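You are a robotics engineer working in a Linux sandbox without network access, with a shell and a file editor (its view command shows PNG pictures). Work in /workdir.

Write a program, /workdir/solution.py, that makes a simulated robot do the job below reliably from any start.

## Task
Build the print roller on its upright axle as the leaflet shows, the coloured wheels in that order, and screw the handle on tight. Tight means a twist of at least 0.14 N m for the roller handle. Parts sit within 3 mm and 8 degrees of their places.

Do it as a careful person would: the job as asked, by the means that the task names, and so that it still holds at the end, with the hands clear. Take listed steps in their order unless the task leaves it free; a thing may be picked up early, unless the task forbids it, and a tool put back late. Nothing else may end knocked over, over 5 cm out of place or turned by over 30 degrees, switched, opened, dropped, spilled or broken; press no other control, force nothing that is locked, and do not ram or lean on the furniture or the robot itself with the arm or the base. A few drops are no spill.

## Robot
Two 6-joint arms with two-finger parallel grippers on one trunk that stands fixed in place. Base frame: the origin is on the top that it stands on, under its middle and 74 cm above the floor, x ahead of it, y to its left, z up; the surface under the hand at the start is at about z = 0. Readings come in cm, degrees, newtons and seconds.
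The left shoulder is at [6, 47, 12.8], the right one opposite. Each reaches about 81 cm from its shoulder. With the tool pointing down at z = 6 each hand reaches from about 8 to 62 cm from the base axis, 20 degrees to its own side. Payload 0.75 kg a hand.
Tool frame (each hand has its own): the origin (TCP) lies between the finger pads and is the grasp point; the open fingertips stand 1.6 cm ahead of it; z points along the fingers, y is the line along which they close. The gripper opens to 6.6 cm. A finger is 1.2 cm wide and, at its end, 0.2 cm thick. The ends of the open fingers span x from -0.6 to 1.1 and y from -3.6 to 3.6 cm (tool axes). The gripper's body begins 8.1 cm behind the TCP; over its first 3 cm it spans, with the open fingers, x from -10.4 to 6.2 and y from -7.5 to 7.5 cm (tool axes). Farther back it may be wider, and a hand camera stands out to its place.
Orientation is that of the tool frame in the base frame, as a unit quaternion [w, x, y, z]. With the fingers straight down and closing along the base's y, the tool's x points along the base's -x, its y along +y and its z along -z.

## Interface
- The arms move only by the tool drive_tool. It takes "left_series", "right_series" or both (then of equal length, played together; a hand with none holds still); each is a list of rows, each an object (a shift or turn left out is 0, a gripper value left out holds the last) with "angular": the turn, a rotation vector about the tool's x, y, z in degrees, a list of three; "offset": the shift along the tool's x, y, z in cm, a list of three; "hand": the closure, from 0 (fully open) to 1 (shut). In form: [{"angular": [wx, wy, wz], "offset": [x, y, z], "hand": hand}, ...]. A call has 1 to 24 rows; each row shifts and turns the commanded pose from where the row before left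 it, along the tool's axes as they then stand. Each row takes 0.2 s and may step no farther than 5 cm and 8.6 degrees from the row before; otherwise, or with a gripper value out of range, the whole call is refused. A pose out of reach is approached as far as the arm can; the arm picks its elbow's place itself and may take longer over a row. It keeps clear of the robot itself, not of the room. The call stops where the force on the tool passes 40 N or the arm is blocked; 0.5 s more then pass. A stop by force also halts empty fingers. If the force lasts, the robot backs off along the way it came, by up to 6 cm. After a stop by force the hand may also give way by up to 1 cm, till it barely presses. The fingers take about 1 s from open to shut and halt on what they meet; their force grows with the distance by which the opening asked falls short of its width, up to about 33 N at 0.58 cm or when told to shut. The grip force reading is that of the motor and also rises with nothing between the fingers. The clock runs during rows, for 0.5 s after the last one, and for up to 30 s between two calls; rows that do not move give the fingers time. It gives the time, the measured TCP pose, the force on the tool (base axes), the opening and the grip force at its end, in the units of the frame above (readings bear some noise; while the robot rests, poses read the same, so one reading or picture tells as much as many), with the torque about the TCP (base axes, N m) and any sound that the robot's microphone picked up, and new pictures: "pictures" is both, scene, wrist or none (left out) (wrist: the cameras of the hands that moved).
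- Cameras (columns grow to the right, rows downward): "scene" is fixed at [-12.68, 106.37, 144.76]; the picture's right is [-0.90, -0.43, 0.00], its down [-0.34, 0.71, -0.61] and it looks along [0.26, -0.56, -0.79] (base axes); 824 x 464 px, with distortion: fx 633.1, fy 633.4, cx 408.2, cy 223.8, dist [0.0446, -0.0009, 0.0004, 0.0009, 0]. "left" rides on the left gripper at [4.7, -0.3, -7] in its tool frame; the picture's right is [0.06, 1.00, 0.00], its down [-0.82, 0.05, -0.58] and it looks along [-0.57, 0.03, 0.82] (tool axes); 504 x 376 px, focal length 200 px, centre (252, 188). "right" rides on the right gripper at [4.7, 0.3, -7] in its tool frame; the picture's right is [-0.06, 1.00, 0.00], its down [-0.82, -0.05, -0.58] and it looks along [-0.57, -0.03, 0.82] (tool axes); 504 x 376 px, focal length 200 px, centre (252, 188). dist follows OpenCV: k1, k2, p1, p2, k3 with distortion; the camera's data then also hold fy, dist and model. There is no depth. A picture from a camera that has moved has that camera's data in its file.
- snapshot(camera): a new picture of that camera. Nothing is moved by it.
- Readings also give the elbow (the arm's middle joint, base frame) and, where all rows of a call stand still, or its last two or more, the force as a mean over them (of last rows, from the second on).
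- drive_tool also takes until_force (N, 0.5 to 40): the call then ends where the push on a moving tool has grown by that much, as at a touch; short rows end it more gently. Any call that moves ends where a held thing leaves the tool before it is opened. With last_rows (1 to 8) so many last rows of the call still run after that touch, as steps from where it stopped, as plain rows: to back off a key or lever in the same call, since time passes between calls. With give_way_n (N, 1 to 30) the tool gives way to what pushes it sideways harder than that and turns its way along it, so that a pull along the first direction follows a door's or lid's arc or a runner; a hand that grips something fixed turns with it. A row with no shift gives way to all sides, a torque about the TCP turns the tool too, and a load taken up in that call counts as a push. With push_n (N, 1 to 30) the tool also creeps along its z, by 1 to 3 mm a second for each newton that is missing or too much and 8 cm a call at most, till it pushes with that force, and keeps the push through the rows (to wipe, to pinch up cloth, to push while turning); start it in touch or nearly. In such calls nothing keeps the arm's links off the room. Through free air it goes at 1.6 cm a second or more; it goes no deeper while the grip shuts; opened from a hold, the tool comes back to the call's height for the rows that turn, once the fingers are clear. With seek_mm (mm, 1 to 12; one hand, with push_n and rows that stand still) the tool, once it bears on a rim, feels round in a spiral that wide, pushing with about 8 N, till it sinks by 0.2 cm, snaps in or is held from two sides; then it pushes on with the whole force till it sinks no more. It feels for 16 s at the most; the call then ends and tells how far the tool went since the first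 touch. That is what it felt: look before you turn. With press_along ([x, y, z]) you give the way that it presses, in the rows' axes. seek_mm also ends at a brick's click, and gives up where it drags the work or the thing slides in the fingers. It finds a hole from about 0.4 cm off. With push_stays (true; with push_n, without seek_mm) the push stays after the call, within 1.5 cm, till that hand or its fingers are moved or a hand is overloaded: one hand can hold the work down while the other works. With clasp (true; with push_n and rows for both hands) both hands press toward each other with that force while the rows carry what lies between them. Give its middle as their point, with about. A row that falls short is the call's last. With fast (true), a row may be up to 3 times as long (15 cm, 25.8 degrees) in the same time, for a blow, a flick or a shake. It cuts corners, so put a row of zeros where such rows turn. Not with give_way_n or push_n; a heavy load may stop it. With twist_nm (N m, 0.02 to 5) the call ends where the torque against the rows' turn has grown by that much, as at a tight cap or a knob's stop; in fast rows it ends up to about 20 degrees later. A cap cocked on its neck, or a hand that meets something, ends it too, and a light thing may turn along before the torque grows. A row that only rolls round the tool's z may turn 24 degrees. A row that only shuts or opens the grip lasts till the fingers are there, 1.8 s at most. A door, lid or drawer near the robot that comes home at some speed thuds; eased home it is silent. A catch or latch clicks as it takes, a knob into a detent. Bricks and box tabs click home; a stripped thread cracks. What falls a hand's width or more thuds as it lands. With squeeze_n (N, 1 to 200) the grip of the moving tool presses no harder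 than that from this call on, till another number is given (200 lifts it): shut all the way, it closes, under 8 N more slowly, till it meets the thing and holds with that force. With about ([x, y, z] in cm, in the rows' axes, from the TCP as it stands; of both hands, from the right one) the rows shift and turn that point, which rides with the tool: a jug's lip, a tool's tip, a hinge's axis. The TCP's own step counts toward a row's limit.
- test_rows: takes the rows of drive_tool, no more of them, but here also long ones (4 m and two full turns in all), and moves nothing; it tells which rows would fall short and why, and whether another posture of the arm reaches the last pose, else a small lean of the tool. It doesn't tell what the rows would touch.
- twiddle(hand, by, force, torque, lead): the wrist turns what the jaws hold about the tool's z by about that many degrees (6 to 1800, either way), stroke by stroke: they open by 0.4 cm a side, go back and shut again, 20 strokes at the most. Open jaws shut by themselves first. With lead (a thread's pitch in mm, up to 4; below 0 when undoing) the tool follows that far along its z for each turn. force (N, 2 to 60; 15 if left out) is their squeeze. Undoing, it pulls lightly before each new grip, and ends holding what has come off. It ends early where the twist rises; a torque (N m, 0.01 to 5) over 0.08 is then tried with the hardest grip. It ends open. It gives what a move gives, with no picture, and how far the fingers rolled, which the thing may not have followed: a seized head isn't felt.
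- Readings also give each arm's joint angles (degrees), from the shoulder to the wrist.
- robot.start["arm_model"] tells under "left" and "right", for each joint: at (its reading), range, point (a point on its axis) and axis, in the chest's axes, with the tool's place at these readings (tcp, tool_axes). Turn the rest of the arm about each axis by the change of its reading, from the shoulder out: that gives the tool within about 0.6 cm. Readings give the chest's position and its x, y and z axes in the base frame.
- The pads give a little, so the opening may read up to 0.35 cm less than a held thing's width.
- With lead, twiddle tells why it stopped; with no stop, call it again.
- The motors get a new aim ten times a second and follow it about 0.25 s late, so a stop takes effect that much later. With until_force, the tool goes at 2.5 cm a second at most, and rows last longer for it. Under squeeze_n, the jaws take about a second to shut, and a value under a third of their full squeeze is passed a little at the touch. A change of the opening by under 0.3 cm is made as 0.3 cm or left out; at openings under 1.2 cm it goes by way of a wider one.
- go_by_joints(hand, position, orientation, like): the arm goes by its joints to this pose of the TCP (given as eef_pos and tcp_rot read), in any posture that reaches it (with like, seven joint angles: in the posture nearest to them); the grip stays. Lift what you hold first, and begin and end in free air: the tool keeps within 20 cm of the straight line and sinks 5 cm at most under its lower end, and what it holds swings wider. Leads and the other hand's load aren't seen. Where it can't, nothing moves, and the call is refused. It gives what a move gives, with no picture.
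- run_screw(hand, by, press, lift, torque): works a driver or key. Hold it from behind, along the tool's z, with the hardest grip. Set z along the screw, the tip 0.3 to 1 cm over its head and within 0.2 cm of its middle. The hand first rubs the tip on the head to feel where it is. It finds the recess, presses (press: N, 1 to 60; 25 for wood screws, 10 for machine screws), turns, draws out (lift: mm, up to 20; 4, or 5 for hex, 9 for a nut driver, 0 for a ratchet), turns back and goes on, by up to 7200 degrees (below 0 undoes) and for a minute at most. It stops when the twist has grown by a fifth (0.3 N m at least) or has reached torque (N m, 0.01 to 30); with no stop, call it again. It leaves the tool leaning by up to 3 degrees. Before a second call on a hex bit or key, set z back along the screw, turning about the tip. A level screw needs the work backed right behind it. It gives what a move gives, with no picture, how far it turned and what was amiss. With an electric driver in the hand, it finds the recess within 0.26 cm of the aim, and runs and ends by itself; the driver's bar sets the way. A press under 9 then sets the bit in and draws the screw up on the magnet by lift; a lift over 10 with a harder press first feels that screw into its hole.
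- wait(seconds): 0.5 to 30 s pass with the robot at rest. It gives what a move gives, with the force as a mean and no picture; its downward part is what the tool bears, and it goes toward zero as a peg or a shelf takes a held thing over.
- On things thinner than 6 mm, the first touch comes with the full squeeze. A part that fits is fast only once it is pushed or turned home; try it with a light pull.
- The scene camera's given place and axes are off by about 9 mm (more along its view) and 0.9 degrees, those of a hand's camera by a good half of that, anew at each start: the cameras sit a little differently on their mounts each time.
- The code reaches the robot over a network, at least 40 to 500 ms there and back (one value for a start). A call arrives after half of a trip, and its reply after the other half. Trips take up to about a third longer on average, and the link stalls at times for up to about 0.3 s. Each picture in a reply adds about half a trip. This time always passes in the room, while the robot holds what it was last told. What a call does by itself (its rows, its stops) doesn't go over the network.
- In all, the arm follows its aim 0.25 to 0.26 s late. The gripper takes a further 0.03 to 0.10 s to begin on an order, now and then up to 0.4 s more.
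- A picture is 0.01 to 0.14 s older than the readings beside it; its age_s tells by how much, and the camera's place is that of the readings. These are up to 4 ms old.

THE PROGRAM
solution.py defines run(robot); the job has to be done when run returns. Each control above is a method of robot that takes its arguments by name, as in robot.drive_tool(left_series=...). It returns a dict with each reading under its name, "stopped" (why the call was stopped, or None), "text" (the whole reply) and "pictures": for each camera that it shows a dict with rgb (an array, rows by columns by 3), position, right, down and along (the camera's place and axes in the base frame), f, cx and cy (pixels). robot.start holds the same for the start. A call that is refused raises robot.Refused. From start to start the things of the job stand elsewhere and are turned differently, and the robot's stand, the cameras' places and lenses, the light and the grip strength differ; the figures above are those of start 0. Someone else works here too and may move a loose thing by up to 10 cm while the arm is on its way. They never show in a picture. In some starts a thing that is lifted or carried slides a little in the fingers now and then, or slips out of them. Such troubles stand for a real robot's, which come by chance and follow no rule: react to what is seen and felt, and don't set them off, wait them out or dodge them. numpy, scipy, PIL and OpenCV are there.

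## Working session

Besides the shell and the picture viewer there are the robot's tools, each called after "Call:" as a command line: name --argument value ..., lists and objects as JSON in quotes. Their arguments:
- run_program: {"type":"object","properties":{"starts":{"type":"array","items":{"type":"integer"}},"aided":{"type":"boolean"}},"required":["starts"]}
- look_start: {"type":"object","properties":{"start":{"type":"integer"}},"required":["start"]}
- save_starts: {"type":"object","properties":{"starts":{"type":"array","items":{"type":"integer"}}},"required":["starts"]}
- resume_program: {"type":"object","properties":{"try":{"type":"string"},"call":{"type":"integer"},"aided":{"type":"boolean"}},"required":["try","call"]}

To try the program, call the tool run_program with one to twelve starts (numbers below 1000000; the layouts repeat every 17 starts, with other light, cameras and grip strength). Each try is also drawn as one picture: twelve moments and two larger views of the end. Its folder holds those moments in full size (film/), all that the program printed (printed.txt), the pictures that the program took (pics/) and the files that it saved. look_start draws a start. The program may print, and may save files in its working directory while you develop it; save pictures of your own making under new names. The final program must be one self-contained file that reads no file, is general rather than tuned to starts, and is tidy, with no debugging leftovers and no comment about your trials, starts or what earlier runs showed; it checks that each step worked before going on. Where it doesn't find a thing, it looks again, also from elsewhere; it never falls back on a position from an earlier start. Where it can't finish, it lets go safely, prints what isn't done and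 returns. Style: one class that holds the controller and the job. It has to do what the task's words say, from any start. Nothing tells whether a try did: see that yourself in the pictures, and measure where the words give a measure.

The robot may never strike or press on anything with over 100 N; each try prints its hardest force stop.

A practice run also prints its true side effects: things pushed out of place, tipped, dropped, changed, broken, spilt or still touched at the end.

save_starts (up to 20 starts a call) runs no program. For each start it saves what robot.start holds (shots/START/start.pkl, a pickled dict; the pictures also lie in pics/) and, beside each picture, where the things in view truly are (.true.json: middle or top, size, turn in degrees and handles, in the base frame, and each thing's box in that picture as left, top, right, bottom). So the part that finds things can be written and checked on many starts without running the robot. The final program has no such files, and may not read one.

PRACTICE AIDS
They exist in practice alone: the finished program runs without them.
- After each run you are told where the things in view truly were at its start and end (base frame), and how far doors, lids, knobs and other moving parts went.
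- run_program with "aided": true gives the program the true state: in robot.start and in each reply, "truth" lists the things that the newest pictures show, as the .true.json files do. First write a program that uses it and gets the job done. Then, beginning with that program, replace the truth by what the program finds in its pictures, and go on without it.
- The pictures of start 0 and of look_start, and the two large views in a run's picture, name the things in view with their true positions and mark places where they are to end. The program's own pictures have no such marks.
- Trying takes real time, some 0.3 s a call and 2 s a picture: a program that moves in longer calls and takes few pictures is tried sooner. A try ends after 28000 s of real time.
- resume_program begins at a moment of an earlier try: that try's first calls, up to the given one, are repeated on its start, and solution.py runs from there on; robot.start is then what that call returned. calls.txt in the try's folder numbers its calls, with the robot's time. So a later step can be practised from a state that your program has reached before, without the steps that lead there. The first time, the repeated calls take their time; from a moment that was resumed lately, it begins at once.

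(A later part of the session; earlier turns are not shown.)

```bash
cd /workdir; cat src/c_vision.py
```

```text
    # ---- Pictures ----

    def take_view(self, hand, picture):
        """A hand camera's picture with its colour masks, its slopes and the area that the fingers leave free."""
        rgb = cv2.GaussianBlur(picture["rgb"].astype(np.float32), (0, 0), 0.7)
        red, green, blue = np.moveaxis(np.log(rgb + 8), -1, 0)
        tones = np.dstack([red - green, blue - green, green])
        wood = cv2.inRange(tones, (0.08, -0.7, 4.0), (0.5, -0.15, 6.0)) > 0
        if wood.mean() > 0.03:
            self.arms[hand].wood = np.median(tones[wood], axis=0)
        tones -= self.arms[hand].wood
        opponent = cv2.transform(rgb, np.array([[0.33, 0.33, 0.33], [0.9, -0.9, 0], [0, -0.9, 0.9]]))
        view = Record(hand=hand, joints=self.arms[hand].joints, opening=self.arms[hand].opening, rgb=rgb, tones=tones,
                      focal=picture["f"], centre=np.array([picture["cx"], picture["cy"]]) - 0.5,
                      masks={kind: cv2.inRange(tones, *zip(*ranges)) for kind, ranges in COLOURS.items()},
                      slopes=[cv2.Sobel(opponent, -1, dx, 1 - dx, scale=1 / 8) for dx in (1, 0)])
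        self.mask_fingers(view)
        return view

    def mask_fingers(self, view):
        view.free = view.unhidden = np.zeros(view.rgb.shape[:2], np.uint8)
        view.free[3:-3, 3:-3] = 255
        to_camera = np.linalg.inv(self.mount(view.hand))
        for side in (1, -1):
            corners, backs = (self.pixels(view, place(to_camera, p)) for p in self.finger_corners(side, view.opening))
            ends = corners + 900 * (backs - corners) / np.linalg.norm(backs - corners, axis=1, keepdims=True)
            wedge = np.int32([*corners, *ends[::-1]])
            cv2.fillPoly(view.free, [wedge], 0)
            cv2.polylines(view.free, [wedge], True, 0, 5)

    @staticmethod
    def finger_corners(side, opening):
        """The two corners of a fingertip and a point on the edge behind each, in the tool frame."""
        corners = np.array([[x, opening / 2 + 0.02, TIP_Z] for x in (TIP_FAR, TIP_NEAR)])
        return corners * (1, side, 1), (corners + 2 * np.array([FAR_EDGE, NEAR_EDGE])) * (1, side, 1)

    @staticmethod
    def pixels(view, points):
        """Where points of the camera's frame lie in its picture."""
        return view.centre + view.focal * points[..., :2] / np.maximum(points[..., 2:], 1e-3)

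    @staticmethod
    def sample(image, pixels):
        grid = np.clip(pixels, -9, 9999).astype(np.float32).reshape(-1, pixels.shape[-2], 2)
        return cv2.remap(image, grid, None, cv2.INTER_LINEAR).reshape(pixels.shape[:-1] + image.shape[2:])

    def camera(self, view):
        return self.tool(view.hand, view.joints) @ self.mount(view.hand)

    def project(self, view, points):
        return self.pixels(view, place(np.linalg.inv(self.camera(view)), points))

    def point_at(self, view, pixel, height):
        """The point at this height that a pixel shows; a ray that never comes down gives a far one."""
        camera = self.camera(view)
        ray = camera[:3, :3] @ np.r_[(pixel - view.centre) / view.focal, 1]
        return camera[:3, 3] + ray * (height - camera[2, 3]) / min(ray[2], -1e-3)

    # ---- Fitting shapes to pictures ----

    @staticmethod
    def shape(kind, eye):
        """What an eye sees of a thing: its edges, and spots inside and outside its colour."""
        toward, none = heading(eye), np.empty((0, 6))
        if kind == "leaflet":
            lean, half = turn("x", 90 - LEAFLET_LEAN), LEAFLET_WIDTH / 2
            corners = place(lean, [(-half, LEAFLET_HEIGHT, 0), (-half, 0, 0), (half, 0, 0), (half, LEAFLET_HEIGHT, 0)])
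            margin = [(x, y, 0) for x in (-19, -11.5, -8.5, -1.5, 1.5, 8.5, 19.7) for y in (1.6, 10.5)]
            drawn = [(x, y, 0) for x, y in WHEEL_PANELS] + list(arc(1.8, 0, 6)[:, :3] + (*TOP_VIEW_PANEL, 0))
            table = [(x, -1.5, 0) for x in (-18, -6, 6, 18)] + [(x * (half + 1.5), 0.5, 0) for x in (-1, -1, 1, 1)]
            return Record(edges=np.vstack([line(a, b, 12) for a, b in zip(corners, corners[1:])]), colour="spacer",
                          inside=place(lean, margin), outside=np.r_[place(lean, drawn), table])
        if kind == "socket":
            edges = [arc(FLANGE_RADIUS, FLANGE_TOP, 12, toward, 220), arc(SOCKET_RADIUS, SOCKET_TOP, 8, toward, 180)]
            inside = [arc(1.6, FLANGE_TOP, 6, toward, 220), arc(2.4, SOCKET_TOP, 6, toward, 160),
                      arc(SOCKET_RADIUS, 2.0, 6, toward, 120)]
            outside = [arc(4.2, z, 2, toward, 360) for z in (1, 3, 5, 7)] + [arc(4.6, 0, 4, toward, 120)]
            return Record(edges=np.vstack(edges), inside=np.vstack(inside), outside=np.vstack(outside),
                          colour="end disc")
        if kind == "shaft":
            shaft = solid_edges([polygon(SHAFT, z, 4) for z in (SHAFT_TOP - 4, SHAFT_TOP)], eye, 10)
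            shaft = shaft[shaft[:, 2] > SHAFT_TOP - 4]
            flanks = [line((x, y, CHAMFER_TOP), (x, y, STUD_TOP)) for x, y, *_ in arc(STUD_RADIUS, 0, 2, toward)]
            crown = arc(STUD_RADIUS - 0.06, STUD_TOP - 0.04, 6, toward + 180, 150)
            far = (shaft[:, 2] == SHAFT_TOP) & (shaft[:, :2] @ eye[:2] < 0)
            return Record(edges=np.vstack([shaft[~far], *flanks, crown]), inside=none, outside=none, colour=None)
        radius, height = SIZES[kind]
        if kind == "handle":
            half = [polygon(HANDLE_FLATS, height / 2 - HANDLE_BEVEL, 6), polygon(HANDLE_FLATS - 0.33, height / 2, 6)]
            edges = solid_edges([ring * (1, 1, -1) for ring in half[::-1]] + half, eye, 6, creases=False)
            inside = [arc(0.9, z, 6) for z in (-2, 0, 2)]
            outside = [arc(radius + 0.6, z, 2, toward) for z in range(-2, 3)]
            return Record(edges=edges, inside=np.vstack(inside), outside=np.vstack(outside), colour=kind)
        top = height / 2
        corners = polygon(HOLE, top - DISC_BEVEL / 2, 4)
        edges = [arc(radius - DISC_BEVEL, top, 32), arc(radius - DISC_BEVEL, -top, 8, toward, 120)]
        edges += [line(corners[i - 1], corners[i], 7) for i in range(4)]
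        outside = [arc(radius + 0.5, top, 8, toward + 180, 200), arc(radius + 0.5, -top, 6, toward, 160)]
        return Record(edges=np.vstack(edges), inside=arc(radius / 2 + 0.5, top, 16), outside=np.vstack(outside),
                      colour=kind)

    def match(self, view, shape, poses):
        """How well a shape at these poses in the camera's frame lies on edges and colour, and how much is in view."""
        pixels = self.pixels(view, place(poses, shape.edges[:, :3]))
        along = self.pixels(view, place(poses, shape.edges[:, :3] + 0.01 * shape.edges[:, 3:])) - pixels
        along /= np.linalg.norm(along, axis=-1, keepdims=True) + 1e-9
        rightward, downwards = (self.sample(slope, pixels) for slope in view.slopes)
        strength = np.linalg.norm(rightward * along[..., 1:] - downwards * along[..., :1], axis=-1)
        free = self.sample(view.unhidden, pixels) / 255
        edges = 0.3 + np.mean(free * (strength / (strength + 8) - 0.3), axis=-1)
        colour = np.zeros_like(edges)
        for spots, sign in ((shape.inside, 1), (shape.outside, -1)):
            if len(spots):
                pixels = self.pixels(view, place(poses, spots[:, :3]))
                shown = self.sample(view.free, pixels) / 255
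                share = self.sample(view.masks[shape.colour], pixels) / 255
                colour += sign * (shown * share).sum(axis=-1) / (shown.sum(axis=-1) + 1)
        return edges, colour, free.mean(axis=-1)

    def search(self, score, pose, spread, crowd=240):
        """The best pose near this one, by evolving a crowd of steps with the given spread."""
        spread = np.array(spread, float)
        steps = self.random.normal(size=(crowd, 6)) * (spread > 0)
        steps[0] = 0
        for _ in range(3 + 3 * np.count_nonzero(spread)):
            scores = score(pose @ step_pose(steps * spread)) - 0.003 * np.sum(steps ** 2, axis=1)
            best = steps[np.argsort(-scores)[:24]]
            a, b, c = best[self.random.integers(24, size=(3, 176))]
            steps = np.r_[best, a + self.random.uniform(0.1, 0.8, (176, 1)) * (b - c)]
        return pose @ step_pose(best[0] * spread)

    def fit(self, views, kind, pose, spread, crowd=240, axes=None):
        """Fits a thing to views, from a rough pose and the spread of its turn and shift in its own or other axes."""
        offset = np.eye(4) if axes is None else np.linalg.inv(axes) @ pose
        from_cameras = [np.linalg.inv(self.camera(view)) for view in views]
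        shapes = [self.shape(kind, np.linalg.inv(back @ pose)[:3, 3]) for back in from_cameras]

        def matches(poses):
            return np.mean([self.match(view, shape, back @ poses) for view, shape, back
                            in zip(views, shapes, from_cameras)], axis=0)

        def score(poses):
            edges, colour, _ = matches(poses @ offset)
            return edges + 0.4 * colour

        pose = self.search(score, pose @ np.linalg.inv(offset), spread, crowd) @ offset
        edges, colour, shown = matches(pose)
        return Record(pose=pose, edges=edges, colour=colour, shown=shown, score=edges + 0.4 * colour)

    # ---- Calibration ----

    def note(self, view, thing, pose, point=(0, 0, 0)):
        """Notes where a view shows a point of a thing that stands still; a thing of None is the tool itself."""
        self.sightings.append(Record(hand=HANDS.index(view.hand), joints=view.joints, thing=thing, point=point,
                                     pixel=self.project(view, place(pose, point)),
                                     lens=Record(focal=view.focal, centre=view.centre)))

    def calibrate(self, tolerance=0.5):
        """Adjusts the arms' errors and the things' places until they explain all sightings."""
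        seen = self.sightings
        things = list({id(s.thing): s.thing for s in seen if s.thing}.values())
        index = np.array([[id(t) for t in things].index(id(s.thing)) if s.thing else -1 for s in seen])
        points = np.array([place(s.thing.pose, s.point) if s.thing else s.point for s in seen])
        hands, joints, pixels = (np.array([getattr(s, name) for s in seen]) for name in ("hand", "joints", "pixel"))

        def residuals(unknowns):
            moves = np.r_[unknowns[30:].reshape(-1, 2), [[0, 0]]]
            moved = np.c_[points[:, :2] + moves[index], points[:, 2], np.ones(len(seen))]
            misses = np.zeros((len(seen), 2))
            for number, hand in enumerate(HANDS):
                self.arms[hand].errors = unknowns[15 * number:15 * number + 15] * ERROR_SIZES
                own = hands == number
                if own.any():
                    tools = np.where(index[own, None, None] < 0, np.eye(4), self.tool(hand, joints[own]))
                    local = np.linalg.solve(tools @ self.mount(hand), moved[own, :, None])[:, :3, 0]
                    misses[own] = self.pixels(seen[own.argmax()].lens, local) - pixels[own]
            return np.r_[misses.ravel() / tolerance, 0.6 * unknowns[:30]]

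        start = np.r_[np.ravel([self.arms[hand].errors / ERROR_SIZES for hand in HANDS]), np.zeros(2 * len(things))]
        unknowns = least_squares(residuals, start, loss="soft_l1", ftol=1e-5, max_nfev=60).x
        misses = np.hypot(*residuals(unknowns)[:-30].reshape(-1, 2).T)
        for thing, move in zip(things, unknowns[30:].reshape(-1, 2)):
            thing.pose = shift(*move) @ thing.pose
        self.sightings = [s for s, miss in zip(seen, misses) if miss < 5 or not s.thing]
        return misses * tolerance

    def note_fingertips(self, views):
        """Finds the open fingertips in the median of one hand's views, in which the room is blurred away."""
        view = Record(**vars(views[0]))
        grey = np.median([each.tones[..., 2] for each in views], axis=0)
        view.slopes = [40 * cv2.Sobel(np.exp(grey), -1, dx, 1 - dx, scale=1 / 8)[..., None].repeat(3, 2)
                       for dx in (1, 0)]
        view.free = view.unhidden = np.full_like(view.free, 255)
        view.masks = {"finger": np.uint8(grey < -0.5) * 255}
        back = np.linalg.inv(self.mount(view.hand))
        for side in (1, -1):
            corners, backs = self.finger_corners(side, OPENING)
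            middle = corners.mean(axis=0)
            corners, backs = corners - middle, backs - middle
            edges = np.vstack([line(*corners, 12), line(corners[0], backs[0], 12), line(corners[1], backs[1], 12)])
            inside = line(np.zeros(3), backs.mean(axis=0))
            shape = Record(edges=edges, inside=inside, outside=-inside, colour="finger")
            pose = self.search(lambda poses: np.dot((1, 0.4, 0), self.match(view, shape, back @ poses)),
                               shift(*middle), (0, 0, 3, 0.4, 0.4, 0.1), 600)
            self.note(view, None, self.tool(view.hand, view.joints) @ pose @ shift(*-middle), corners[1] + middle)

    # ---- Finding things ----

    @staticmethod
    def rest_poses(kind):
        """The poses in which a part can rest on the table, over the origin."""
        standing = shift(z=SIZES[kind][1] / 2)
        return [standing, shift(z=HANDLE_FLATS / 2) @ turn("x", 90)] if kind == "handle" else [standing]

    def fit_resting(self, views, kind, pose, looseness):
        """Fits a part that can only turn and shift on the table."""
        up = np.round(abs(pose[2, :3]))
        return self.fit(views, kind, pose, looseness * np.r_[40 * up, 0.4 * (1 - up)])

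    def patches(self, view, kind):
        """The middles of the patches that have the colour and the size of such a part, whole and on the table."""
        radius, height = (2.0, HANDLE_FLATS) if kind == "handle" else SIZES[kind]
        body = np.r_[arc(radius, 0, 16), arc(radius, height, 16)][:, :3]
        mask = cv2.medianBlur(view.masks[kind], 3) & view.free
        clear = cv2.erode(view.free, np.ones((3, 3)))
        middles = []
        for contour in cv2.findContours(mask, cv2.RETR_EXTERNAL, cv2.CHAIN_APPROX_NONE)[0]:
            hull = cv2.moments(cv2.convexHull(contour))
            if hull["m00"] < 40 or np.mean(clear[contour[:, 0, 1], contour[:, 0, 0]] == 0) > 0.12:
                continue
            middle = self.point_at(view, np.array([hull["m10"], hull["m01"]]) / hull["m00"], height / 2)
            outline = cv2.convexHull(np.float32(self.project(view, body + (*middle[:2], 0))))
            printed = self.off_leaflet(np.linspace(middle, self.camera(view)[:3, 3], 30)).min() < 0
            on_table = -12 < middle[0] < 75 and abs(middle[1]) < 75 and not printed
            if on_table and 0.5 < hull["m00"] / cv2.contourArea(outline) < 1.6:
                middles.append(middle)
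        return middles

    def clusters(self, views, kind, reach):
        """The patches of all views as groups of (view, middle) that lie together, the largest first."""
        patches = [(view, middle) for view in views for middle in self.patches(view, kind)]
        groups = []
        while patches:
            middles = np.array([middle for _, middle in patches])
            near = np.linalg.norm(middles[:, None] - middles, axis=2) < reach
            members = near[near.sum(axis=1).argmax()]
            groups.append([patch for patch, member in zip(patches, members) if member])
            patches = [patch for patch, member in zip(patches, members) if not member]
        return groups

    def find(self, views, kind):
        """The parts of a kind that these views show on the table, the surest first."""
        parts = []
        for group in self.clusters(views, kind, 2.0)[:STOCK[kind] + 4]:
            middle = np.median([middle for _, middle in group], axis=0)
            nearest = sorted((view for view, _ in group), key=lambda v: np.linalg.norm(self.camera(v)[:3, 3] - middle))
            pixel = self.project(nearest[0], middle)
            poses = [shift(*self.point_at(nearest[0], pixel, rest[2, 3])[:2]) @ rest for rest in self.rest_poses(kind)]
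            fit = max((self.fit_resting(nearest[:2], kind, pose, 1.1) for pose in poses), key=lambda fit: fit.score)
            fit = self.fit_resting(nearest[:2], kind, fit.pose, 0.3)
            if self.convincing(fit):
                parts.append(Record(kind=kind, pose=fit.pose, views=nearest, fit=fit))
        return sorted(parts, key=lambda part: -part.fit.score - 0.1 * len(part.views))

    @staticmethod
    def convincing(fit):
        """Whether a fit is good enough to believe in a part that was not expected there."""
        return fit.edges > 0.48 and fit.colour > 0.72 and fit.shown > 0.5

    @staticmethod
    def plausible(fit):
        """Whether a fit is good enough to believe in a part that was expected there."""
        return fit.edges > 0.43 and fit.colour > 0.5 and fit.shown > 0.4

    def fit_held(self, view, kind, pose):
        """Fits a part that may have slid, rolled and swung between the finger pads from this pose."""
        pads = self.tool(view.hand, view.joints) @ shift(FINGER_X, 0, TIP_Z / 2)
        rolls, slides = ((0, 30), (-2, 0, 2)) if kind == "handle" else ((0,), (0,))
        guesses = [pads @ turn("y", swing) @ np.linalg.inv(pads) @ pose @ turn("z", roll) @ shift(z=slide)
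                   for swing, roll, slide in product(range(-80, 81, 20), rolls, slides)]
        fits = [self.fit([view], kind, guess, (0, 7, 0, 0.6, 0, 0.6), axes=pads) for guess in guesses]
        fits = [self.fit([view], kind, fit.pose, (2, 2, 10, 0.1, 0.1, 0.1), 600)
                for fit in sorted(fits, key=lambda fit: fit.score)[-3:]]
        return max(fits, key=lambda fit: fit.score)

    def sight(self, view, part):
        """Notes a resting part in one view, if that shows it well."""
        fit = self.fit_resting([view], part.kind, part.pose, 0.25)
        if self.convincing(fit) and fit.shown > 0.8:
            self.note(view, part, fit.pose)

    def calibrate_roughly(self, views):
        """A first calibration on the fingertips and on the colour patches of the parts that cannot be mixed up."""
        for _ in range(2):
            self.sightings = []
            for hand in HANDS:
                self.note_fingertips([view for view in views if view.hand == hand])
            self.calibrate()
        for view in views:
            self.mask_fingers(view)
        for kind in (*WHEELS, "handle"):
            for group in self.clusters(views, kind, 8.0)[:1]:
                mark = Record(pose=shift(*np.median([middle for _, middle in group], axis=0)))
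                for view, middle in group:
                    self.note(view, mark, shift(*middle))
        self.calibrate(1.5)
        self.sightings = [sighting for sighting in self.sightings if not sighting.thing]

    def showing(self, views, points):
        """The views that show these points, the nearest first."""
        shown = [view for view in views if self.sample(view.free, self.project(view, points)).mean() > 170]
        return sorted(shown, key=lambda view: np.linalg.norm(self.camera(view)[:3, 3] - np.mean(points, axis=0)))

    def find_axle(self, views):
        """The axle, found as the tall brown socket that all views agree on, or None."""
        grid = np.array(list(product(range(5, 60), range(-45, 46), (1.5, 3.0, 6.3, 7.2)))).reshape(-1, 4, 3)
        pixels = [self.project(view, grid) for view in views]
        free = [self.sample(view.free, uv) / 255 for view, uv in zip(views, pixels)]
        brown = [self.sample(view.masks["end disc"], uv) / 255 for view, uv in zip(views, pixels)]
        column = grid[np.argmax(np.multiply(free, brown).sum(axis=(0, 2)) / (np.sum(free, axis=(0, 2)) + 8))]
        showing = self.showing(views, column)[:5]
        if len(showing) > 1:
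            fit = self.fit(showing, "socket", shift(*column[0, :2]), (0, 0, 0, 1.2, 1.2, 0))
            if fit.edges > 0.35 and fit.colour > 0.35:
                return Record(pose=fit.pose, fit=fit)
        return None

    def find_leaflet(self, views):
        """The leaflet's place and the order of the wheels on it, or None."""
        fit = self.fit(views, "leaflet", shift(55) @ turn("z", -90), (0, 0, 15, 25, 12, 0), 4000)
        board = fit.pose @ turn("x", 90 - LEAFLET_LEAN)
        showing = self.showing(views, place(board, [(x, y, 0) for x in (-20, 0, 20) for y in (1, 15)]))
        if showing:
            fit = self.fit(showing, "leaflet", fit.pose, (0, 0, 2, 1.5, 1, 0))
            board = fit.pose @ turn("x", 90 - LEAFLET_LEAN)
        patch = np.array(list(product(np.linspace(-1.8, 1.8, 7), np.linspace(-0.8, 0.8, 4), [0])))
        votes = np.zeros((4, 4))
        for (panel, spot), view in product(enumerate(WHEEL_PANELS), views):
            pixels = self.project(view, place(board, patch + (*spot, 0)))
            alike = np.linalg.norm(self.sample(view.tones, pixels)[:, None, :2] - PRINTED_COLOURS, axis=2) < 0.22
            votes[panel] += np.mean(alike & (self.sample(view.free, pixels) > 0)[:, None], axis=0)
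        order = list(max(permutations(range(4)), key=lambda order: votes[range(4), order].sum()))
        if fit.colour < 0.4 or list(votes.argmax(axis=1)) != order or votes.max(axis=1).min() < 0.3:
            return None
        return Record(pose=fit.pose, wheels=[WHEELS[number] for number in order], fit=fit, votes=votes)
```

```bash
cd /workdir; sed -n 1,320p src/d_job.py
```

```text
    # ---- Looking round ----

    def tour(self, hand, stations):
        """Views from those of the stations that the hand can get to."""
        views = []
        for station in stations:
            self.park(HANDS[hand == "left"])
            path = self.route(hand, station, OPENING)
            if path is not None:
                views.append(self.travel(hand, path, OPENING))
            else: say("station skipped", hand, station[:3, 3])  #dbg
        return views

    def look_round(self, offset):
        """Views of the whole table from both hands."""
        return [view for hand in HANDS
                for view in self.tour(hand, [self.station(hand, *np.add(spot, offset)) for spot in LOOKOUTS])]

    def look_at(self, point, yaws, pitches, distance):
        """A list with one view of a point, in one of these directions and rather in an early one; or an empty list."""
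        tools = np.array([downward(point, yaw, pitch) for yaw, pitch in product(yaws, pitches)])
        tools = tools @ shift(*-distance * CAMERA_AXIS)
        costs = np.array([self.strain(hand, tools, OPENING, self.posts()) + 0.2 * self.arms[hand].parked
                          for hand in HANDS]) + np.linspace(0, 1, len(tools))
        for number, index in self.cheapest(costs, 4):
            views = self.tour(HANDS[number], [tools[index]])
            if views:
                return views
        return []

    @staticmethod
    def cheapest(costs, count):
        """The places of the lowest finite costs in a table."""
        order = np.argsort(costs, axis=None)[:count]
        return [np.unravel_index(index, costs.shape) for index in order if np.isfinite(costs.flat[index])]

    def survey(self):
        """Finds the axle, the leaflet and the parts, and calibrates the arms on them."""
        views = []
        for offset in LOOKOUT_OFFSETS:
            views += self.look_round(offset)
            self.calibrate_roughly(views)
            self.parts = [part for kind, count in STOCK.items() for part in self.find(views, kind)[:count]]
            for part in self.parts:
                for view in vars(part).pop("views")[:9]:
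                    self.sight(view, part)
            self.calibrate()
            say("survey", len(self.parts), len(self.sightings), *[arm.errors for arm in self.arms.values()])  #dbg
            axle, self.leaflet = self.find_axle(views), self.find_leaflet(views)
            if axle and self.leaflet and len(self.parts) == sum(STOCK.values()):
                break
        if not axle or not self.leaflet:
            raise Stuck("the axle or the leaflet cannot be found")
        self.axle = axle
        say("axle", axle.pose[:2, 3], axle.fit.edges, axle.fit.colour, "leaflet", self.leaflet.pose[:2, 3], self.leaflet.fit.edges, self.leaflet.fit.colour, self.leaflet.votes.ravel())  #dbg

    def axle_lookout(self, hand, swing):
        """A pose from which the hand's camera looks at the tip of the axle, swung round it by some degrees."""
        yaw, pitches = heading(self.axle.pose[:2, 3] - SHOULDER[hand][:2]) + swing, np.arange(0, -50, -6)
        tools = np.array([downward(self.axle.pose[:3, 3] + (0, 0, 22), yaw, pitch) for pitch in pitches]) @ shift(1.0)
        costs = self.strain(hand, tools, OPENING, self.posts()) + abs(pitches + 15) / 60
        return [tools[index] for index in self.cheapest(costs, 1)]

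    def measure_axle(self):
        """Measures the place of the axle's tip and the turn of its square from close by."""
        views, swings = [], np.array([-35, 0, 35]) + self.random.uniform(-8, 8)
        for hand in reversed(HANDS):
            views += self.tour(hand, [tool for swing in swings for tool in self.axle_lookout(hand, swing)])
        fit = self.fit(views, "shaft", self.axle.pose, (0, 0, 30, 0.2, 0.2, 0), 1000) if len(views) > 1 else None
        if not fit or fit.edges < 0.36:
            raise Trouble("the tip of the axle could not be made out")
        self.axle.pose = fit.pose
        for view in views:
            seen = self.fit([view], "shaft", fit.pose, (0, 0, 0, 0.08, 0.08, 0))
            self.note(view, self.axle, seen.pose, (0, 0, CHAMFER_TOP))
        self.calibrate()
        self.axle.pose = self.fit(views, "shaft", self.axle.pose, (0, 0, 4, 0.02, 0.02, 0)).pose
        say("shaft", len(views), fit.edges, self.axle.pose[:2, 3], wrap(heading(fit.pose[:, 0]), 90), wrap(heading(self.axle.pose[:, 0]), 90))  #dbg

    def stack_top(self):
        return FLANGE_TOP + sum(SIZES[kind][1] for kind in self.stack)

    def loose(self, kind):
        return [part for part in self.parts if part.kind == kind]

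    def forget(self, part):
        self.parts = [other for other in self.parts if other is not part]
        self.last_seen[part.kind] = part.pose[:3, 3]

    def update_parts(self, views):
        """Takes in the loose parts that these views show at new places."""
        for kind, count in STOCK.items():
            count -= self.stack.count(kind)
            for part in self.find(views, kind)[:count] if count else ():
                known = sorted(self.loose(kind), key=lambda other: apart(other.pose, part.pose))
                gap = apart(known[0].pose, part.pose) if known else np.inf
                if len(known) == count and 2.5 < gap < 12:
                    self.forget(known[0])
                if len(self.loose(kind)) < count and gap > 2.5:
                    say("new place", kind, part.pose[:3, 3], part.fit.edges, part.fit.colour)  #dbg
                    self.parts.append(Record(kind=kind, pose=part.pose))

    def locate(self, kind):
        """Looks until all loose parts of a kind are known: first where one was last seen, then over the whole table."""
        count = STOCK[kind] - self.stack.count(kind)
        for yaw in (45, -75, 165) if kind in self.last_seen else ():
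            if len(self.loose(kind)) < count:
                point = self.last_seen[kind] * (1, 1, 0)
                self.update_parts(self.look_at(point, yaw + np.array([0, 25, -25, 50, -50]), (5, -10), 22))
        for offset in LOOKOUT_OFFSETS:
            if len(self.loose(kind)) < count:
                self.update_parts(self.look_round(offset))
        if len(self.loose(kind)) < count:
            raise Stuck(f"a {kind} cannot be found")

    def confirm(self, view, part):
        """The pose of a part in a close view; if it is not where it was, takes in what the view shows instead."""
        fit = self.fit_resting([view], part.kind, part.pose, 0.4)
        say("confirm", part.kind, fit.edges, fit.colour, fit.shown, "moved", step_between(part.pose, fit.pose)); show(self, view, [(part.kind, fit.pose)], "pre")  #dbg
        if not self.plausible(fit) or apart(fit.pose, part.pose) > 0.8:
            self.forget(part)
            self.update_parts([view])
            raise Trouble(f"the {part.kind} is not where it was")
        return fit.pose

    def find_bore(self, part):
        """Looks at an end of the loose handle, if one can be seen, and turns its frame so that the bore is at -z."""
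        height = SIZES["handle"][1]
        for end in (-1, 1, -1):
            if not upright(part.pose):
                yaws = heading(-end * part.pose[:, 2]) + np.array([0, 15, -15, 30, -30])
                views = self.look_at(place(part.pose, (0, 0, end * height / 2)), yaws, (-20, -8), 8)
            else:
                views = self.look_at(part.pose[:3, 3] + (0, 0, height / 2), range(-90, 270, 30), (0, -12), 6)
            for view in views:
                pose = self.confirm(view, part)
                facing = np.sign((np.linalg.inv(pose) @ self.camera(view))[2, 3])
                middle, ring = (self.sample(view.rgb, self.project(view, place(pose, spots[:, :3]))).mean()
                                for spots in (arc(0.15, facing * height / 2, 8), arc(0.8, facing * height / 2, 16)))
                say("bore", facing, middle, ring, middle / ring)  #dbg
                if not 0.7 < middle / ring < 0.88:
                    bore = facing if middle / ring < 0.8 else -facing
                    part.pose = pose @ turn("y", 0 if bore < 0 else 180)
                    return

    # ---- Choosing grips ----

    @staticmethod
    def opening_for(kind):
        return min(OPENING, 2 * SIZES[kind][0] + 1.7)

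    @staticmethod
    def grips_on(kind, pose):
        """Ways to hold a part that rests like this, as its poses in the tool frame."""
        half, middle = SIZES[kind][1] / 2, pose[:3, 3]
        if kind != "handle":
            ways = product(heading(pose[:, 0]) + np.arange(0, 360, 10), (-4, -13, -22, -31, -40))
        elif not upright(pose):
            ways = product(heading(pose[:, 2]) + np.array([0, 180]), (-47, -30, -15, 0, 15, 32, 36, 40))
            half, middle = HANDLE_FLATS / 2, place(pose, (0, 0, 0.6))
        elif pose[2, 2] < 0:
            ways = product(heading(pose[:, 0]) + np.arange(0, 360, 60), (-52, 43))
        else:
            return shift(z=TIP_Z - HANDLE_OVERLAP + half) @ turn("x", 180) @ turn("z", np.arange(0, 360, 60))
        tools = []
        for yaw, pitch in ways:
            tilt = np.radians(abs(pitch))
            tip = half / 4.5 + (TIP_NEAR - FINGER_X) * np.sin(tilt)  # just above the table
            pad = max(half, tip + 0.25)
            depth = min(1.0, (pad - tip) / np.cos(tilt))
            tools.append(downward(middle + (0, 0, pad - half), yaw, pitch) @ shift(-FINGER_X, 0, depth - TIP_Z))
        return np.linalg.inv(tools) @ pose

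    @staticmethod
    def stance(grips):
        """The pitch that the tool has when the part it holds is upright."""
        return np.degrees(np.arctan2(grips[..., 0, 2], -grips[..., 2, 2]))

    def axle_hand(self):
        return min(HANDS, key=lambda hand: np.linalg.norm(self.axle.pose[:3, 3] - SHOULDER[hand]))

    def descent_costs(self, hand, kind, tools, posts):
        """The cost of coming down to these tool poses."""
        return np.max([self.strain(hand, shift(z=z) @ tools, self.opening_for(kind), posts)
                       for z in (0, APPROACH / 2, APPROACH)], axis=0)

    def mounting_costs(self, hand, kind, grips):
        """The turns that a part may have on the axle, and the cost of putting it there for each turn and grip."""
        turns = np.arange(0, 360, 30 if kind == "handle" else 90)
        seats = self.axle.pose @ turn("z", turns)[:, None] @ np.linalg.inv(grips)
        costs = np.max([self.strain(hand, shift(z=level + SIZES[kind][1] / 2) @ seats, self.opening_for(kind),
                                    self.posts(self.axle))
                        for level in (STUD_TOP + (0.9 if kind == "handle" else 2.0), max(self.stack_top(), 9.5))], axis=0)
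        if kind != "handle":
            return turns, costs + (self.stance(grips) / 45) ** 2
        twist = self.joints_for(hand, shift(z=STUD_TOP) @ seats)[..., 5]
        straight = (abs(self.stance(grips)) < 5) & (abs(grips[:, 0, 3]) < 0.35) & (grips[:, 2, 3] < 2.8)
        return turns, np.where(straight & (hand == self.axle_hand()), costs / 3 + abs(twist / 120 + 1), np.inf)

    def prospects(self, hand, kind, grips):
        """The cost of what is left to do with each grip: the mounting itself, or setting the part down first."""
        stance = self.stance(grips)
        relay = np.where((stance > -60) & (stance < 45), RELAY_COST + (stance / 90) ** 2, 2.5 * RELAY_COST)
        return np.minimum(self.mounting_costs(hand, kind, grips)[1].min(axis=0), relay)

    # ---- Taking and setting down ----

    def take(self, kind):
        """Picks up a part of this kind with the hand and the grip that promise best; gives the hand."""
        self.locate(kind)
        parts = self.loose(kind)
        perched = [part for part in parts if part.pose[2, 3] > FLANGE_TOP]
        parts, ignored = perched or parts, [self.axle] * bool(perched)
        if kind == "handle":
            self.find_bore(parts[0])
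        grips = self.grips_on(kind, parts[0].pose)
        tools = np.array([part.pose for part in parts])[:, None] @ np.linalg.inv(grips)
        costs = np.array([[self.descent_costs(hand, kind, tools[number], self.posts(part, *ignored))
                           for number, part in enumerate(parts)] + self.prospects(hand, kind, grips) for hand in HANDS])
        for _ in range(8):
            for side, number, index in self.cheapest(costs, 1):
                hand, tool = HANDS[side], tools[number, index]
                self.park(HANDS[1 - side])
                path = self.route(hand, shift(z=APPROACH) @ tool, OPENING, then=[tool])
                if path is not None:
                    say("TAKE", kind, parts[number].pose[:3, 3], hand, "cost", costs[side, number, index], "joints", self.joints_for(hand, tool), "pitch", np.degrees(np.arcsin(tool[2, 0])))  #dbg
                    self.pick(hand, parts[number], grips[index], path)
                    return hand
                costs[side, number, np.linalg.norm(step_between(grips[index], grips)[:, :3], axis=1) < 18] = np.inf
        self.forget(parts[0])
        raise Trouble(f"there is no way to take the {kind}")

    def pick(self, hand, part, grip, path):
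        """Comes down on a part, looking twice that it is still there, then grips and lifts it."""
        arm, to_tool = self.arms[hand], np.linalg.inv(grip)
        view = self.travel(hand, path, self.opening_for(part.kind))
        pose = self.confirm(view, part)
        if apart(pose, part.pose) < 0.3:
            self.note(view, part, pose)
            self.calibrate()
        else:
            part.pose = pose
        hover = top_of(part.kind, pose) + 0.7 - place(pose @ to_tool, (FINGER_X, 0, TIP_Z))[2]
        pose = self.confirm(self.glide(hand, shift(z=hover) @ pose @ to_tool, look=True), part)
        tool = pose @ to_tool
        self.glide(hand, shift(z=0.1) @ tool, 0.5, free=False)
        if self.miss(hand, tool)[2] > 0.7:
            self.forget(part)
            raise Trouble(f"the fingers met something over the {part.kind}")
        self.settle(hand, tool, 0.16, tries=4)
        if np.linalg.norm(self.miss(hand, tool)) > 0.5:
            raise Trouble(f"the fingers do not come to rest at the {part.kind}")
        self.forget(part)
        self.grip(hand, 0)
        say("gripped", arm.opening, self.miss(hand, tool))  #dbg
        arm.load = Record(kind=part.kind, grip=np.linalg.inv(self.tool(hand)) @ pose, sure=True)
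        arm.load.grip[1, 3] = 0
        if not self.holding(hand):
            raise Trouble(f"the fingers missed the {part.kind}")
        self.unchecked = False
        self.measure_load(self.glide(hand, shift(z=APPROACH) @ tool, look=True))

    def holding(self, hand):
        """Whether the fingers stand as far apart as their load is wide."""
        arm = self.arms[hand]
        return arm.load is not None and -0.9 < arm.opening - 2 * SIZES[arm.load.kind][0] < 0.4

    def measure_load(self, view):
        """Measures how the part lies in the fingers."""
        load, tool = self.arms[view.hand].load, self.tool(view.hand, view.joints)
        if not self.holding(view.hand):
            raise Trouble(f"the {load.kind} has left the fingers")
        before = tool @ load.grip
        view.unhidden = np.full_like(view.free, 255)  # the fingers hide nothing that lies between them
        play = (1, 1, 2.5, 0.1, 0.1, 0.1)
        fit = self.fit([view], load.kind, before, play, 600)
        say("load", fit.edges, fit.colour, fit.shown, "change", step_between(before, fit.pose))  #dbg
        if not alike(before, fit.pose):
            fit = self.fit([view], load.kind, fit.pose, play, 600)
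            say("  again", fit.edges, fit.colour, fit.shown, "change", step_between(before, fit.pose), "SLID")  #dbg
        load.sure = self.plausible(fit)
        if fit.edges < 0.6 or not load.sure:
            swung = self.fit_held(view, load.kind, before)
            say("  wide", swung.edges, swung.colour, swung.shown, step_between(before, swung.pose), *["SLID"] * int(swung.score > fit.score + 0.07))  #dbg
            if swung.score > fit.score + 0.07:
                fit, load.sure = swung, self.convincing(swung)
        show(self, view, [(load.kind, fit.pose)], "load")  #dbg
        if load.sure:
            load.grip = np.linalg.inv(tool) @ fit.pose

    def check_load(self, view):
        """Makes sure that the part lies in the fingers about as before."""
        load = self.arms[view.hand].load
        before = load.grip
        self.measure_load(view)
        if not alike(before, load.grip):
            raise Trouble(f"the {load.kind} has moved in the fingers")

    def let_go(self, hand):
        arm = self.arms[hand]
        load, arm.load = arm.load, None
        self.last_seen[load.kind] = self.tool(hand)[:3, 3]
        self.unchecked = apart(self.tool(hand), self.axle.pose) < 6
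        self.grip(hand, self.opening_for(load.kind))

    def rest_options(self, hand):
        """Free places for the held part, as poses of the part and of the tool; the best first."""
        load, posts = self.arms[hand].load, self.posts()
        spots = place(self.axle.pose, np.vstack([arc(radius, 0, radius)[:, :3] for radius in (12, 16, 20, 24)]))
        spots = spots[(spots[:, 0] > 12) & (self.room_at(spots, posts) > 5.5)]
        places = (shift(*spots.T)[:, None] @ turn("z", np.arange(0, 360, 30))).reshape(-1, 4, 4)
        options = []
        for rest in self.rest_poses(load.kind):
            poses, grips = places @ rest, self.grips_on(load.kind, rest)[::1 if load.kind == "handle" else 13]
            later = np.min([self.descent_costs(other, load.kind, poses @ np.linalg.inv(grip), posts) + prospect
                            for other in HANDS
                            for grip, prospect in zip(grips, self.prospects(other, load.kind, grips))], axis=0)
            for spin in [0] if upright(rest) else np.array([0, 180]) - heading(load.grip[1]):
                tools = poses @ turn("z", spin) @ np.linalg.inv(load.grip)
```

```bash
cd /workdir; sed -n 321,620p src/d_job.py; cat src/z_dev.py; cat dev/reach.py; cat dev/build.sh
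```

```text
                costs = self.descent_costs(hand, load.kind, tools, posts) + later
                options += [(costs[index], poses[index], tools[index]) for index in self.cheapest(costs, 8)]
        return [option[1:] for option in sorted(options, key=lambda option: option[0])]

    def set_down(self, hand):
        """Puts the held part on a free spot, resting in the way from which it is best taken again."""
        arm, load = self.arms[hand], self.arms[hand].load
        if not load.sure:  # take it to hang straight from the fingertips
            load.grip = shift(FINGER_X, 0, 1.0 + SIZES[load.kind][1] / 3) @ turn("x", 180)
        for pose, tool in self.rest_options(hand):
            path = self.route(hand, shift(z=APPROACH) @ tool, arm.opening, then=[tool])
            if path is not None:
                break
        else:
            raise Trouble(f"there is no place to set the {load.kind} down")
        say("SET DOWN", load.kind, pose[:3, 3], "joints", self.joints_for(hand, tool), "pitch", np.degrees(np.arcsin(tool[2, 0])))  #dbg
        self.check_load(self.travel(hand, path))
        self.check_load(self.glide(hand, shift(z=1.0) @ tool, look=True))
        self.glide(hand, shift(z=-0.25) @ tool, 0.3, free=False)
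        self.parts.append(Record(kind=load.kind, pose=pose))
        self.let_go(hand)
        self.glide(hand, shift(z=APPROACH) @ tool)

    def fetch(self, kind):
        """Gets a part into a hand, held so that it can go on the axle; gives the hand."""
        for _ in range(5):
            hand = next((hand for hand in HANDS if self.arms[hand].load), None) or self.take(kind)
            load = self.arms[hand].load
            turns, costs = self.mounting_costs(hand, kind, load.grip[None])
            say("mounting", costs.min(), self.stance(load.grip), load.grip[:3, 3])  #dbg
            if load.sure and costs.min() < RELAY_COST + 1:
                load.turn, load.aside = turns[np.argmin(costs)], (0, 0)
                return hand
            self.set_down(hand)
        raise Trouble(f"the {kind} cannot be brought to the axle")

    # ---- Putting parts on the axle ----

    def seat(self, load, level, twist=0.0):
        """The tool pose that holds a part on the axle with its underside at this level."""
        middle = shift(*load.aside, level + SIZES[load.kind][1] / 2) @ turn("z", load.turn + twist)
        return self.axle.pose @ middle @ np.linalg.inv(load.grip)

    def lower(self, hand, level, twist=0.0, pace=0.25):
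        """Takes the held part along the axle toward a level; gives the level that its underside gets to."""
        load = self.arms[hand].load
        self.glide(hand, self.seat(load, level, twist), pace, free=False)
        say("lower", level, twist, self.miss(hand, self.seat(load, level, twist), load.grip[:3, 3]))  #dbg
        return (self.tool(hand) @ load.grip)[2, 3] - SIZES[load.kind][1] / 2

    def line_up(self, hand):
        """Holds the part just over the stud, and makes sure of how it lies in the fingers there."""
        load = self.arms[hand].load
        self.lower(hand, STUD_TOP + 0.5, pace=0.5)
        self.settle(hand, self.seat(load, STUD_TOP + 0.5), 0.12, load.grip[:3, 3])
        self.check_load(self.look(hand))
        if not load.sure:
            raise Trouble(f"the {load.kind} cannot be made out in the fingers")

    def put_over_stud(self, hand):
        """Brings the held part down over the stud; where it bears on the tip, tries again a little aside."""
        load = self.arms[hand].load
        *goals, lowest = (self.seat(load, STUD_TOP + height) for height in (2.0, 1.4, 0.9))
        goal = next((goal for goal in goals if self.joint_margin(hand, self.joints_for(hand, goal)) > 0), lowest)
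        path = self.route(hand, goal, self.arms[hand].opening)
        if path is None:
            self.set_down(hand)
            raise Trouble(f"there is no clear way to the axle for the {load.kind}")
        self.check_load(self.travel(hand, path))
        self.centred = False
        step = 0.22 if load.kind == "handle" else 0.35
        for load.aside in np.r_[[(0, 0)], arc(step, 0, 5)[:, :2], arc(2 * step, 0, 8)[:, :2]]:
            self.line_up(hand)
            if self.lower(hand, THREAD_START - 0.25) < STUD_TOP - 0.42:
                return
            self.lower(hand, STUD_TOP + 0.8)
        self.set_down(hand)
        raise Trouble(f"the {load.kind} does not go over the stud")

    def thread(self, hand):
        """Slides the held disc down the square shaft, turning it to and fro where it catches, and lets go."""
        load = self.arms[hand].load
        self.put_over_stud(hand)
        self.settle(hand, self.seat(load, THREAD_START - 0.25), 0.12, load.grip[:3, 3], 2)
        for twist in (0, 5, -5, 10, -10):
            if self.lower(hand, SHAFT_TOP - 1.0, twist) < max(SHAFT_TOP - 0.45, self.stack_top() + 0.15):
                break
        else:
            raise Trouble(f"the {load.kind} does not slide on the shaft")
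        stud = place(np.linalg.inv(self.seat(load, 0)) @ self.axle.pose, (0, 0, STUD_TOP))
        lowest = max(self.stack_top() + 0.1, (stud[2] - BODY_Z - 0.6) / self.seat(load, 0)[2, 2])
        try:
            if lowest < SHAFT_TOP - 1.0:
                self.lower(hand, lowest, twist, 0.6)
        finally:
            self.let_go(hand)
        return self.glide(hand, self.seat(load, STUD_TOP + 2.0, twist), look=True)

    def find_on_axle(self, kind):
        """Looks from the side for a part anywhere on the free end of the axle; gives its pose or None."""
        half, lowest = SIZES[kind][1] / 2, self.stack_top()
        middle = self.axle.pose[:3, 3] + (0, 0, (lowest + STUD_TOP) / 2 + half)
        views = self.look_at(middle, self.random.permutation(range(0, 360, 20)), (-28, -16), 8)
        if not views:
            raise Trouble("the axle cannot be looked at")
        fits = [self.fit(views, kind, self.axle.pose @ shift(z=level + half), (0, 0, 20, 0.06, 0.06, 0.3))
                for level in np.arange(lowest, STUD_TOP, 0.6)]
        fit = max(fits, key=lambda fit: fit.score)
        say("ON AXLE", kind, fit.edges, fit.colour, fit.shown, step_between(self.axle.pose @ shift(z=lowest + half), fit.pose)); show(self, views[0], [(kind, fit.pose)], "side")  #dbg
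        return fit.pose if self.plausible(fit) else None

    def dropped_in_place(self, kind):
        """Whether a disc that left the fingers at the axle lies on the stack; one caught higher up counts as loose."""
        pose = self.find_on_axle(kind)
        self.parts = [part for part in self.parts if part.pose[2, 3] < FLANGE_TOP]
        if pose is None:
            self.unchecked = False
        elif top_of(kind, pose) - SIZES[kind][1] > max(SHAFT_TOP - 0.7, self.stack_top() + 0.35):
            self.parts.append(Record(kind=kind, pose=pose))
        else:
            return True
        return False

    def add_disc(self, kind):
        """Puts a disc on the stack, and looks that it lies there."""
        if not (self.unchecked and self.dropped_in_place(kind)):
            view = self.thread(self.fetch(kind))
            seat = self.axle.pose @ shift(z=self.stack_top() + SIZES[kind][1] / 2)
            fit = self.fit([view], kind, seat, (0, 0, 0, 0.08, 0.08, 0))
            say("SEATED", kind, fit.edges, fit.colour, fit.shown, step_between(seat, fit.pose)); show(self, view, [(kind, fit.pose)], "seated")  #dbg
            if not self.plausible(fit):
                raise Trouble(f"the {kind} is not seen on the stack")
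            if SIDE_TEST: self.find_on_axle(kind)  #dbg
        self.unchecked = False
        self.stack.append(kind)

    # ---- The handle ----

    def along_axle(self, height, twist):
        """The tool pose on the axle's line at which the nearer arm's wrist has this twist."""
        tool = downward((*self.axle.pose[:2, 3], height), 0)
        return tool @ turn("z", twist - self.joints_for(self.axle_hand(), tool)[5])

    def centre_on_stud(self):
        """Measures the top of the stack anew from two opposite sides, as the axle has some play in its socket."""
        views = self.tour(self.axle_hand(), [self.along_axle(STUD_TOP + 3.5, twist) for twist in (70, -110)])
        middle = (0, 0, self.stack_top() - SIZES["end disc"][1] / 2)
        fit = self.fit(views, "end disc", self.axle.pose @ shift(*middle), (0, 0, 3, 0.15, 0.15, 0.15)) if views else None
        say("CENTRE", fit.edges, fit.colour, step_between(self.axle.pose @ shift(*middle), fit.pose)); [show(self, view, [("end disc", fit.pose)], "centre") for view in views]  #dbg
        if not fit or not self.plausible(fit):
            raise Trouble("the top of the stack could not be made out")
        self.axle = Record(pose=shift(*(fit.pose - self.axle.pose)[:2, 3]) @ self.axle.pose)
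        for view in views:
            self.note(view, self.axle, self.axle.pose, middle)
        self.centred = True

    def start_handle(self):
        """Sets the handle on the stud and gives it a first turn under light pressure."""
        hand = self.fetch("handle")
        self.put_over_stud(hand)
        try:
            self.roll(hand, min(240, 140 - self.arms[hand].joints[5]), twist_nm=SNUG)
        finally:
            self.let_go(hand)
            self.stack.append("handle")

    def add_handle(self):
        """Screws the handle on until the wrist feels it tight."""
        if self.unchecked and "handle" not in self.stack and self.find_on_axle("handle") is not None:
            self.stack.append("handle")
        if "handle" not in self.stack:
            if not self.centred and not any(arm.load for arm in self.arms.values()):
                self.centre_on_stud()
            self.start_handle()
        hand = self.axle_hand()
        self.park(HANDS[hand == "left"])
        for _ in range(9):
            self.grip_handle(hand)
            reply = self.roll(hand, 240, twist_nm=SNUG)
            say("stroke", self.arms[hand].joints[5], reply[hand + "_wrist_torque"], reply[hand + "_force"], self.arms[hand].opening, self.tool(hand)[:3, 3] - self.axle.pose[:3, 3], reply["stopped"])  #dbg
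            tight = reply["stopped"] and self.tighten(hand)
            self.grip(hand, 5.5)
            if tight:
                break
        else:
            raise Trouble("the handle does not get tight")
        self.roll(hand, -self.arms[hand].joints[5])
        pose = self.see_handle(self.look(hand))
        if pose[2, 3] - SIZES["handle"][1] / 2 > THREAD_END + 0.45:
            raise Stuck("the handle is tight before it is down")

    def see_handle(self, view):
        """The pose of the handle on the stud in a view from along the axle."""
        middle = self.axle.pose @ shift(z=THREAD_END + SIZES["handle"][1] / 2)
        fit = self.fit([view], "handle", middle, (0, 0, 25, 0.08, 0.08, 0.3), 600)
        say("handle", fit.edges, fit.colour, fit.shown, step_between(middle, fit.pose)); show(self, view, [("handle", fit.pose)], "handle")  #dbg
        self.unchecked = False
        if not self.plausible(fit):
            self.stack.remove("handle")
            raise Trouble("the handle is not on the stud")
        return fit.pose

    def grip_handle(self, hand):
        """Turns the open hand back round the handle on the stud, and shuts it on a pair of flats."""
        arm = self.arms[hand]
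        tool = self.along_axle(THREAD_START + SIZES["handle"][1] - HANDLE_OVERLAP + TIP_Z - 0.3, -120)
        path = self.route(hand, tool, 5.5)
        if path is None:
            raise Trouble("there is no clear way to the handle")
        pose = self.see_handle(self.travel(hand, path, 5.5))
        tool = tool @ turn("z", wrap(heading(tool[:, 0]) - heading(pose[:, 0]), 60))
        self.glide(hand, tool)
        self.settle(hand, tool, 0.15, tries=2)
        self.grip(hand, 0)
        if abs(arm.opening - HANDLE_FLATS) > 0.4:
            raise Trouble("the fingers missed the handle")
        self.drive(hand, [{"offset": [0, 0, 0.2]}])
        arm.aim = arm.aim @ shift(z=0.2)

    def tighten(self, hand):
        """Turns on in small steps from a first resistance; gives whether the twist has become that of tight."""
        for _ in range(min(20, int((JOINT_HIGH[5] - self.arms[hand].joints[5]) / 2))):
            twist = self.roll(hand, 2)[f"{hand}_wrist_torque"][2]
            say("   tighten", self.arms[hand].joints[5], twist, self.arms[hand].opening)  #dbg
            if twist > TIGHT:
                self.roll(hand, -3)
                return True
        return False

    # ---- The job ----

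    def recover(self):
        """After a mishap: opens the hands that hold nothing, and lifts them clear of everything."""
        for hand, arm in self.arms.items():
            if arm.parked:
                continue
            self.drive(hand, [{}] * 6)
            if arm.load and not self.holding(hand):
                self.let_go(hand)
            if not arm.load and arm.opening < 4.5:
                self.grip(hand, 4.7)
            lifted = shift(z=np.arange(16.0)) @ self.tool(hand)
            joints, posts = self.joints_for(hand, lifted), np.r_[self.posts(), [(0, 0, 200, 3.0)]]
            room = np.minimum(1.5, self.clearance(hand, joints, arm.opening, posts, arm.load))
            lift = np.argmax(np.where(self.joint_margin(hand, joints) > -3, room, -np.inf))
            if lift:
                self.glide(hand, lifted[lift], 0.6, free=False)

    def persist(self, step, *arguments):
        """Repeats a step until it works."""
        for attempt in range(14):
            try:
                if attempt:
                    self.recover()
                return step(*arguments)
            except (Trouble, self.robot.Refused) as trouble:
                reason = str(trouble)
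                say("TROUBLE", trouble)  #dbg
        raise Stuck(reason)

    def withdraw(self):
        """Sets down what a hand still holds, and parks both arms."""
        self.recover()
        for hand, arm in sorted(self.arms.items(), key=lambda item: item[1].parked):
            if arm.load:
                self.set_down(hand)
            self.park(hand)

    def build(self):
        try:
            self.persist(self.survey)
            self.persist(self.measure_axle)
            dump_state(self, 'axle')  #dbg
            for wheel in self.leaflet.wheels:
                self.persist(self.add_disc, wheel)
                self.persist(self.add_disc, "end disc" if wheel == self.leaflet.wheels[-1] else "spacer")
            dump_state(self, 'discs')  #dbg
            self.persist(self.add_handle)
            print("The roller is built and its handle is tight.")
        except Stuck as reason:
            missing = ", ".join((Counter(STOCK) - Counter(self.stack)).elements()) or "none"
            print(f"Not finished, as {reason}. Parts not on the axle: {missing}. The handle is not screwed home.")
        try:
            self.persist(self.withdraw)
        except Stuck as reason:
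            print(f"The arms are not parked, as {reason}.")


def run(robot):
    RollerBuilder(robot).build()


import pickle, traceback, time as _time
np.set_printoptions(precision=2, suppress=True, linewidth=250)
_out = None
SIDE_TEST = False
_count = [0, 0]
def say(*a):
    global _out
    if _out is None: _out = open('out.txt', 'w')
    print('[%d]' % _count[1], *[round(float(x), 2) if isinstance(x, (float, np.floating)) else x for x in a], file=_out, flush=True)
def show(b, v, items, tag):
    scale = 2
    im = cv2.resize(np.clip(v.rgb, 0, 255).astype(np.uint8), None, fx=scale, fy=scale, interpolation=cv2.INTER_CUBIC)
    for kind, pose in items:
        sh = b.shape(kind, (np.linalg.inv(pose) @ b.camera(v))[:3, 3])
        for p in np.clip((b.project(v, place(pose, sh.edges[:, :3])) + .5) * scale - .5, -99, 9999):
            cv2.circle(im, tuple(np.int32(p * 16).tolist()), 18, (255, 0, 255), -1, cv2.LINE_AA, 4)
    _count[0] += 1
    cv2.imwrite('v%03d_%s.jpg' % (_count[0], tag), im[..., ::-1], [cv2.IMWRITE_JPEG_QUALITY, 88])
class _Tap:
    def __init__(s, robot):
        s.r, s.start, s.Refused = robot, robot.start, robot.Refused
        s.f = open('log.pkl', 'wb'); pickle.dump(dict(robot.start, call='start'), s.f)
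    def __getattr__(s, name):
        def call(**k):
            _count[1] += 1
            o = getattr(s.r, name)(**k)
            pickle.dump(dict(o, call=name, args=k, n=_count[1]), s.f); s.f.flush()
            return o
        return call
def dump_state(b, name):
    pickle.dump(dict({k: v for k, v in vars(b).items() if k != 'robot'}, n=_count[1]), open('state_%s.pkl' % name, 'wb'))
def job(b):
    b.build()
def run(robot):
    b = RollerBuilder(_Tap(robot))
    try:
        job(b)
    except Exception:
        say(traceback.format_exc()); print(traceback.format_exc()[-300:])
    dump_state(b, 'end')
    say('cpu', _time.process_time())
import sys; sys.path.insert(0,'/workdir/dev')
from off import *
b,L=state(sys.argv[1],'axle'); kind=sys.argv[2]
b.in_reach=lambda *a:True; b.locate=lambda k:None; b.find_bore=lambda p:None
rng=np.random.default_rng(0)
def park(h): b.arms[h].joints=b.joints_for(h,b.station(h,*PARKED)); b.arms[h].parked=True
b.park=park
for h in HANDS: park(h)
got=[]
b.pick=lambda hand,part,grip,path: got.append((hand,b.prospects(hand,kind,grip[None])[0]))
others=[p for p in b.parts if p.kind!=kind] if len(sys.argv)>3 else []
print('axle',b.axle.pose[:2,3],'leaflet',b.leaflet.pose[:2,3])
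for x in range(62,-5,-4):
    row=''
    for y in range(64,-53,-4):
        rest=b.rest_poses(kind)[-1]
        b.parts=others
        if b.room_at(np.array([x,y,0.5]),b.posts())<SIZES[kind][0]+.1: row+=' #'; continue
        b.parts=others+[Record(kind=kind,pose=shift(x,y)@turn('z',rng.uniform(0,360))@rest)]
        try:
            b.take(kind); row+=' '+(got[-1][0][0].upper() if got[-1][1]<1.59 else got[-1][0][0])
        except Trouble: row+=' .'
    print('%3d'%x,row,flush=True)
#!/bin/bash
# build.sh [extra]: dev build; build.sh final: clean build
cd /workdir
if [ "$1" = final ]; then cat src/[a-y]_*.py | grep -v '#dbg$' > solution.py; else cat src/[a-z]_*.py "$@" > solution.py; fi
python3 -m py_compile solution.py && wc -l solution.py
```

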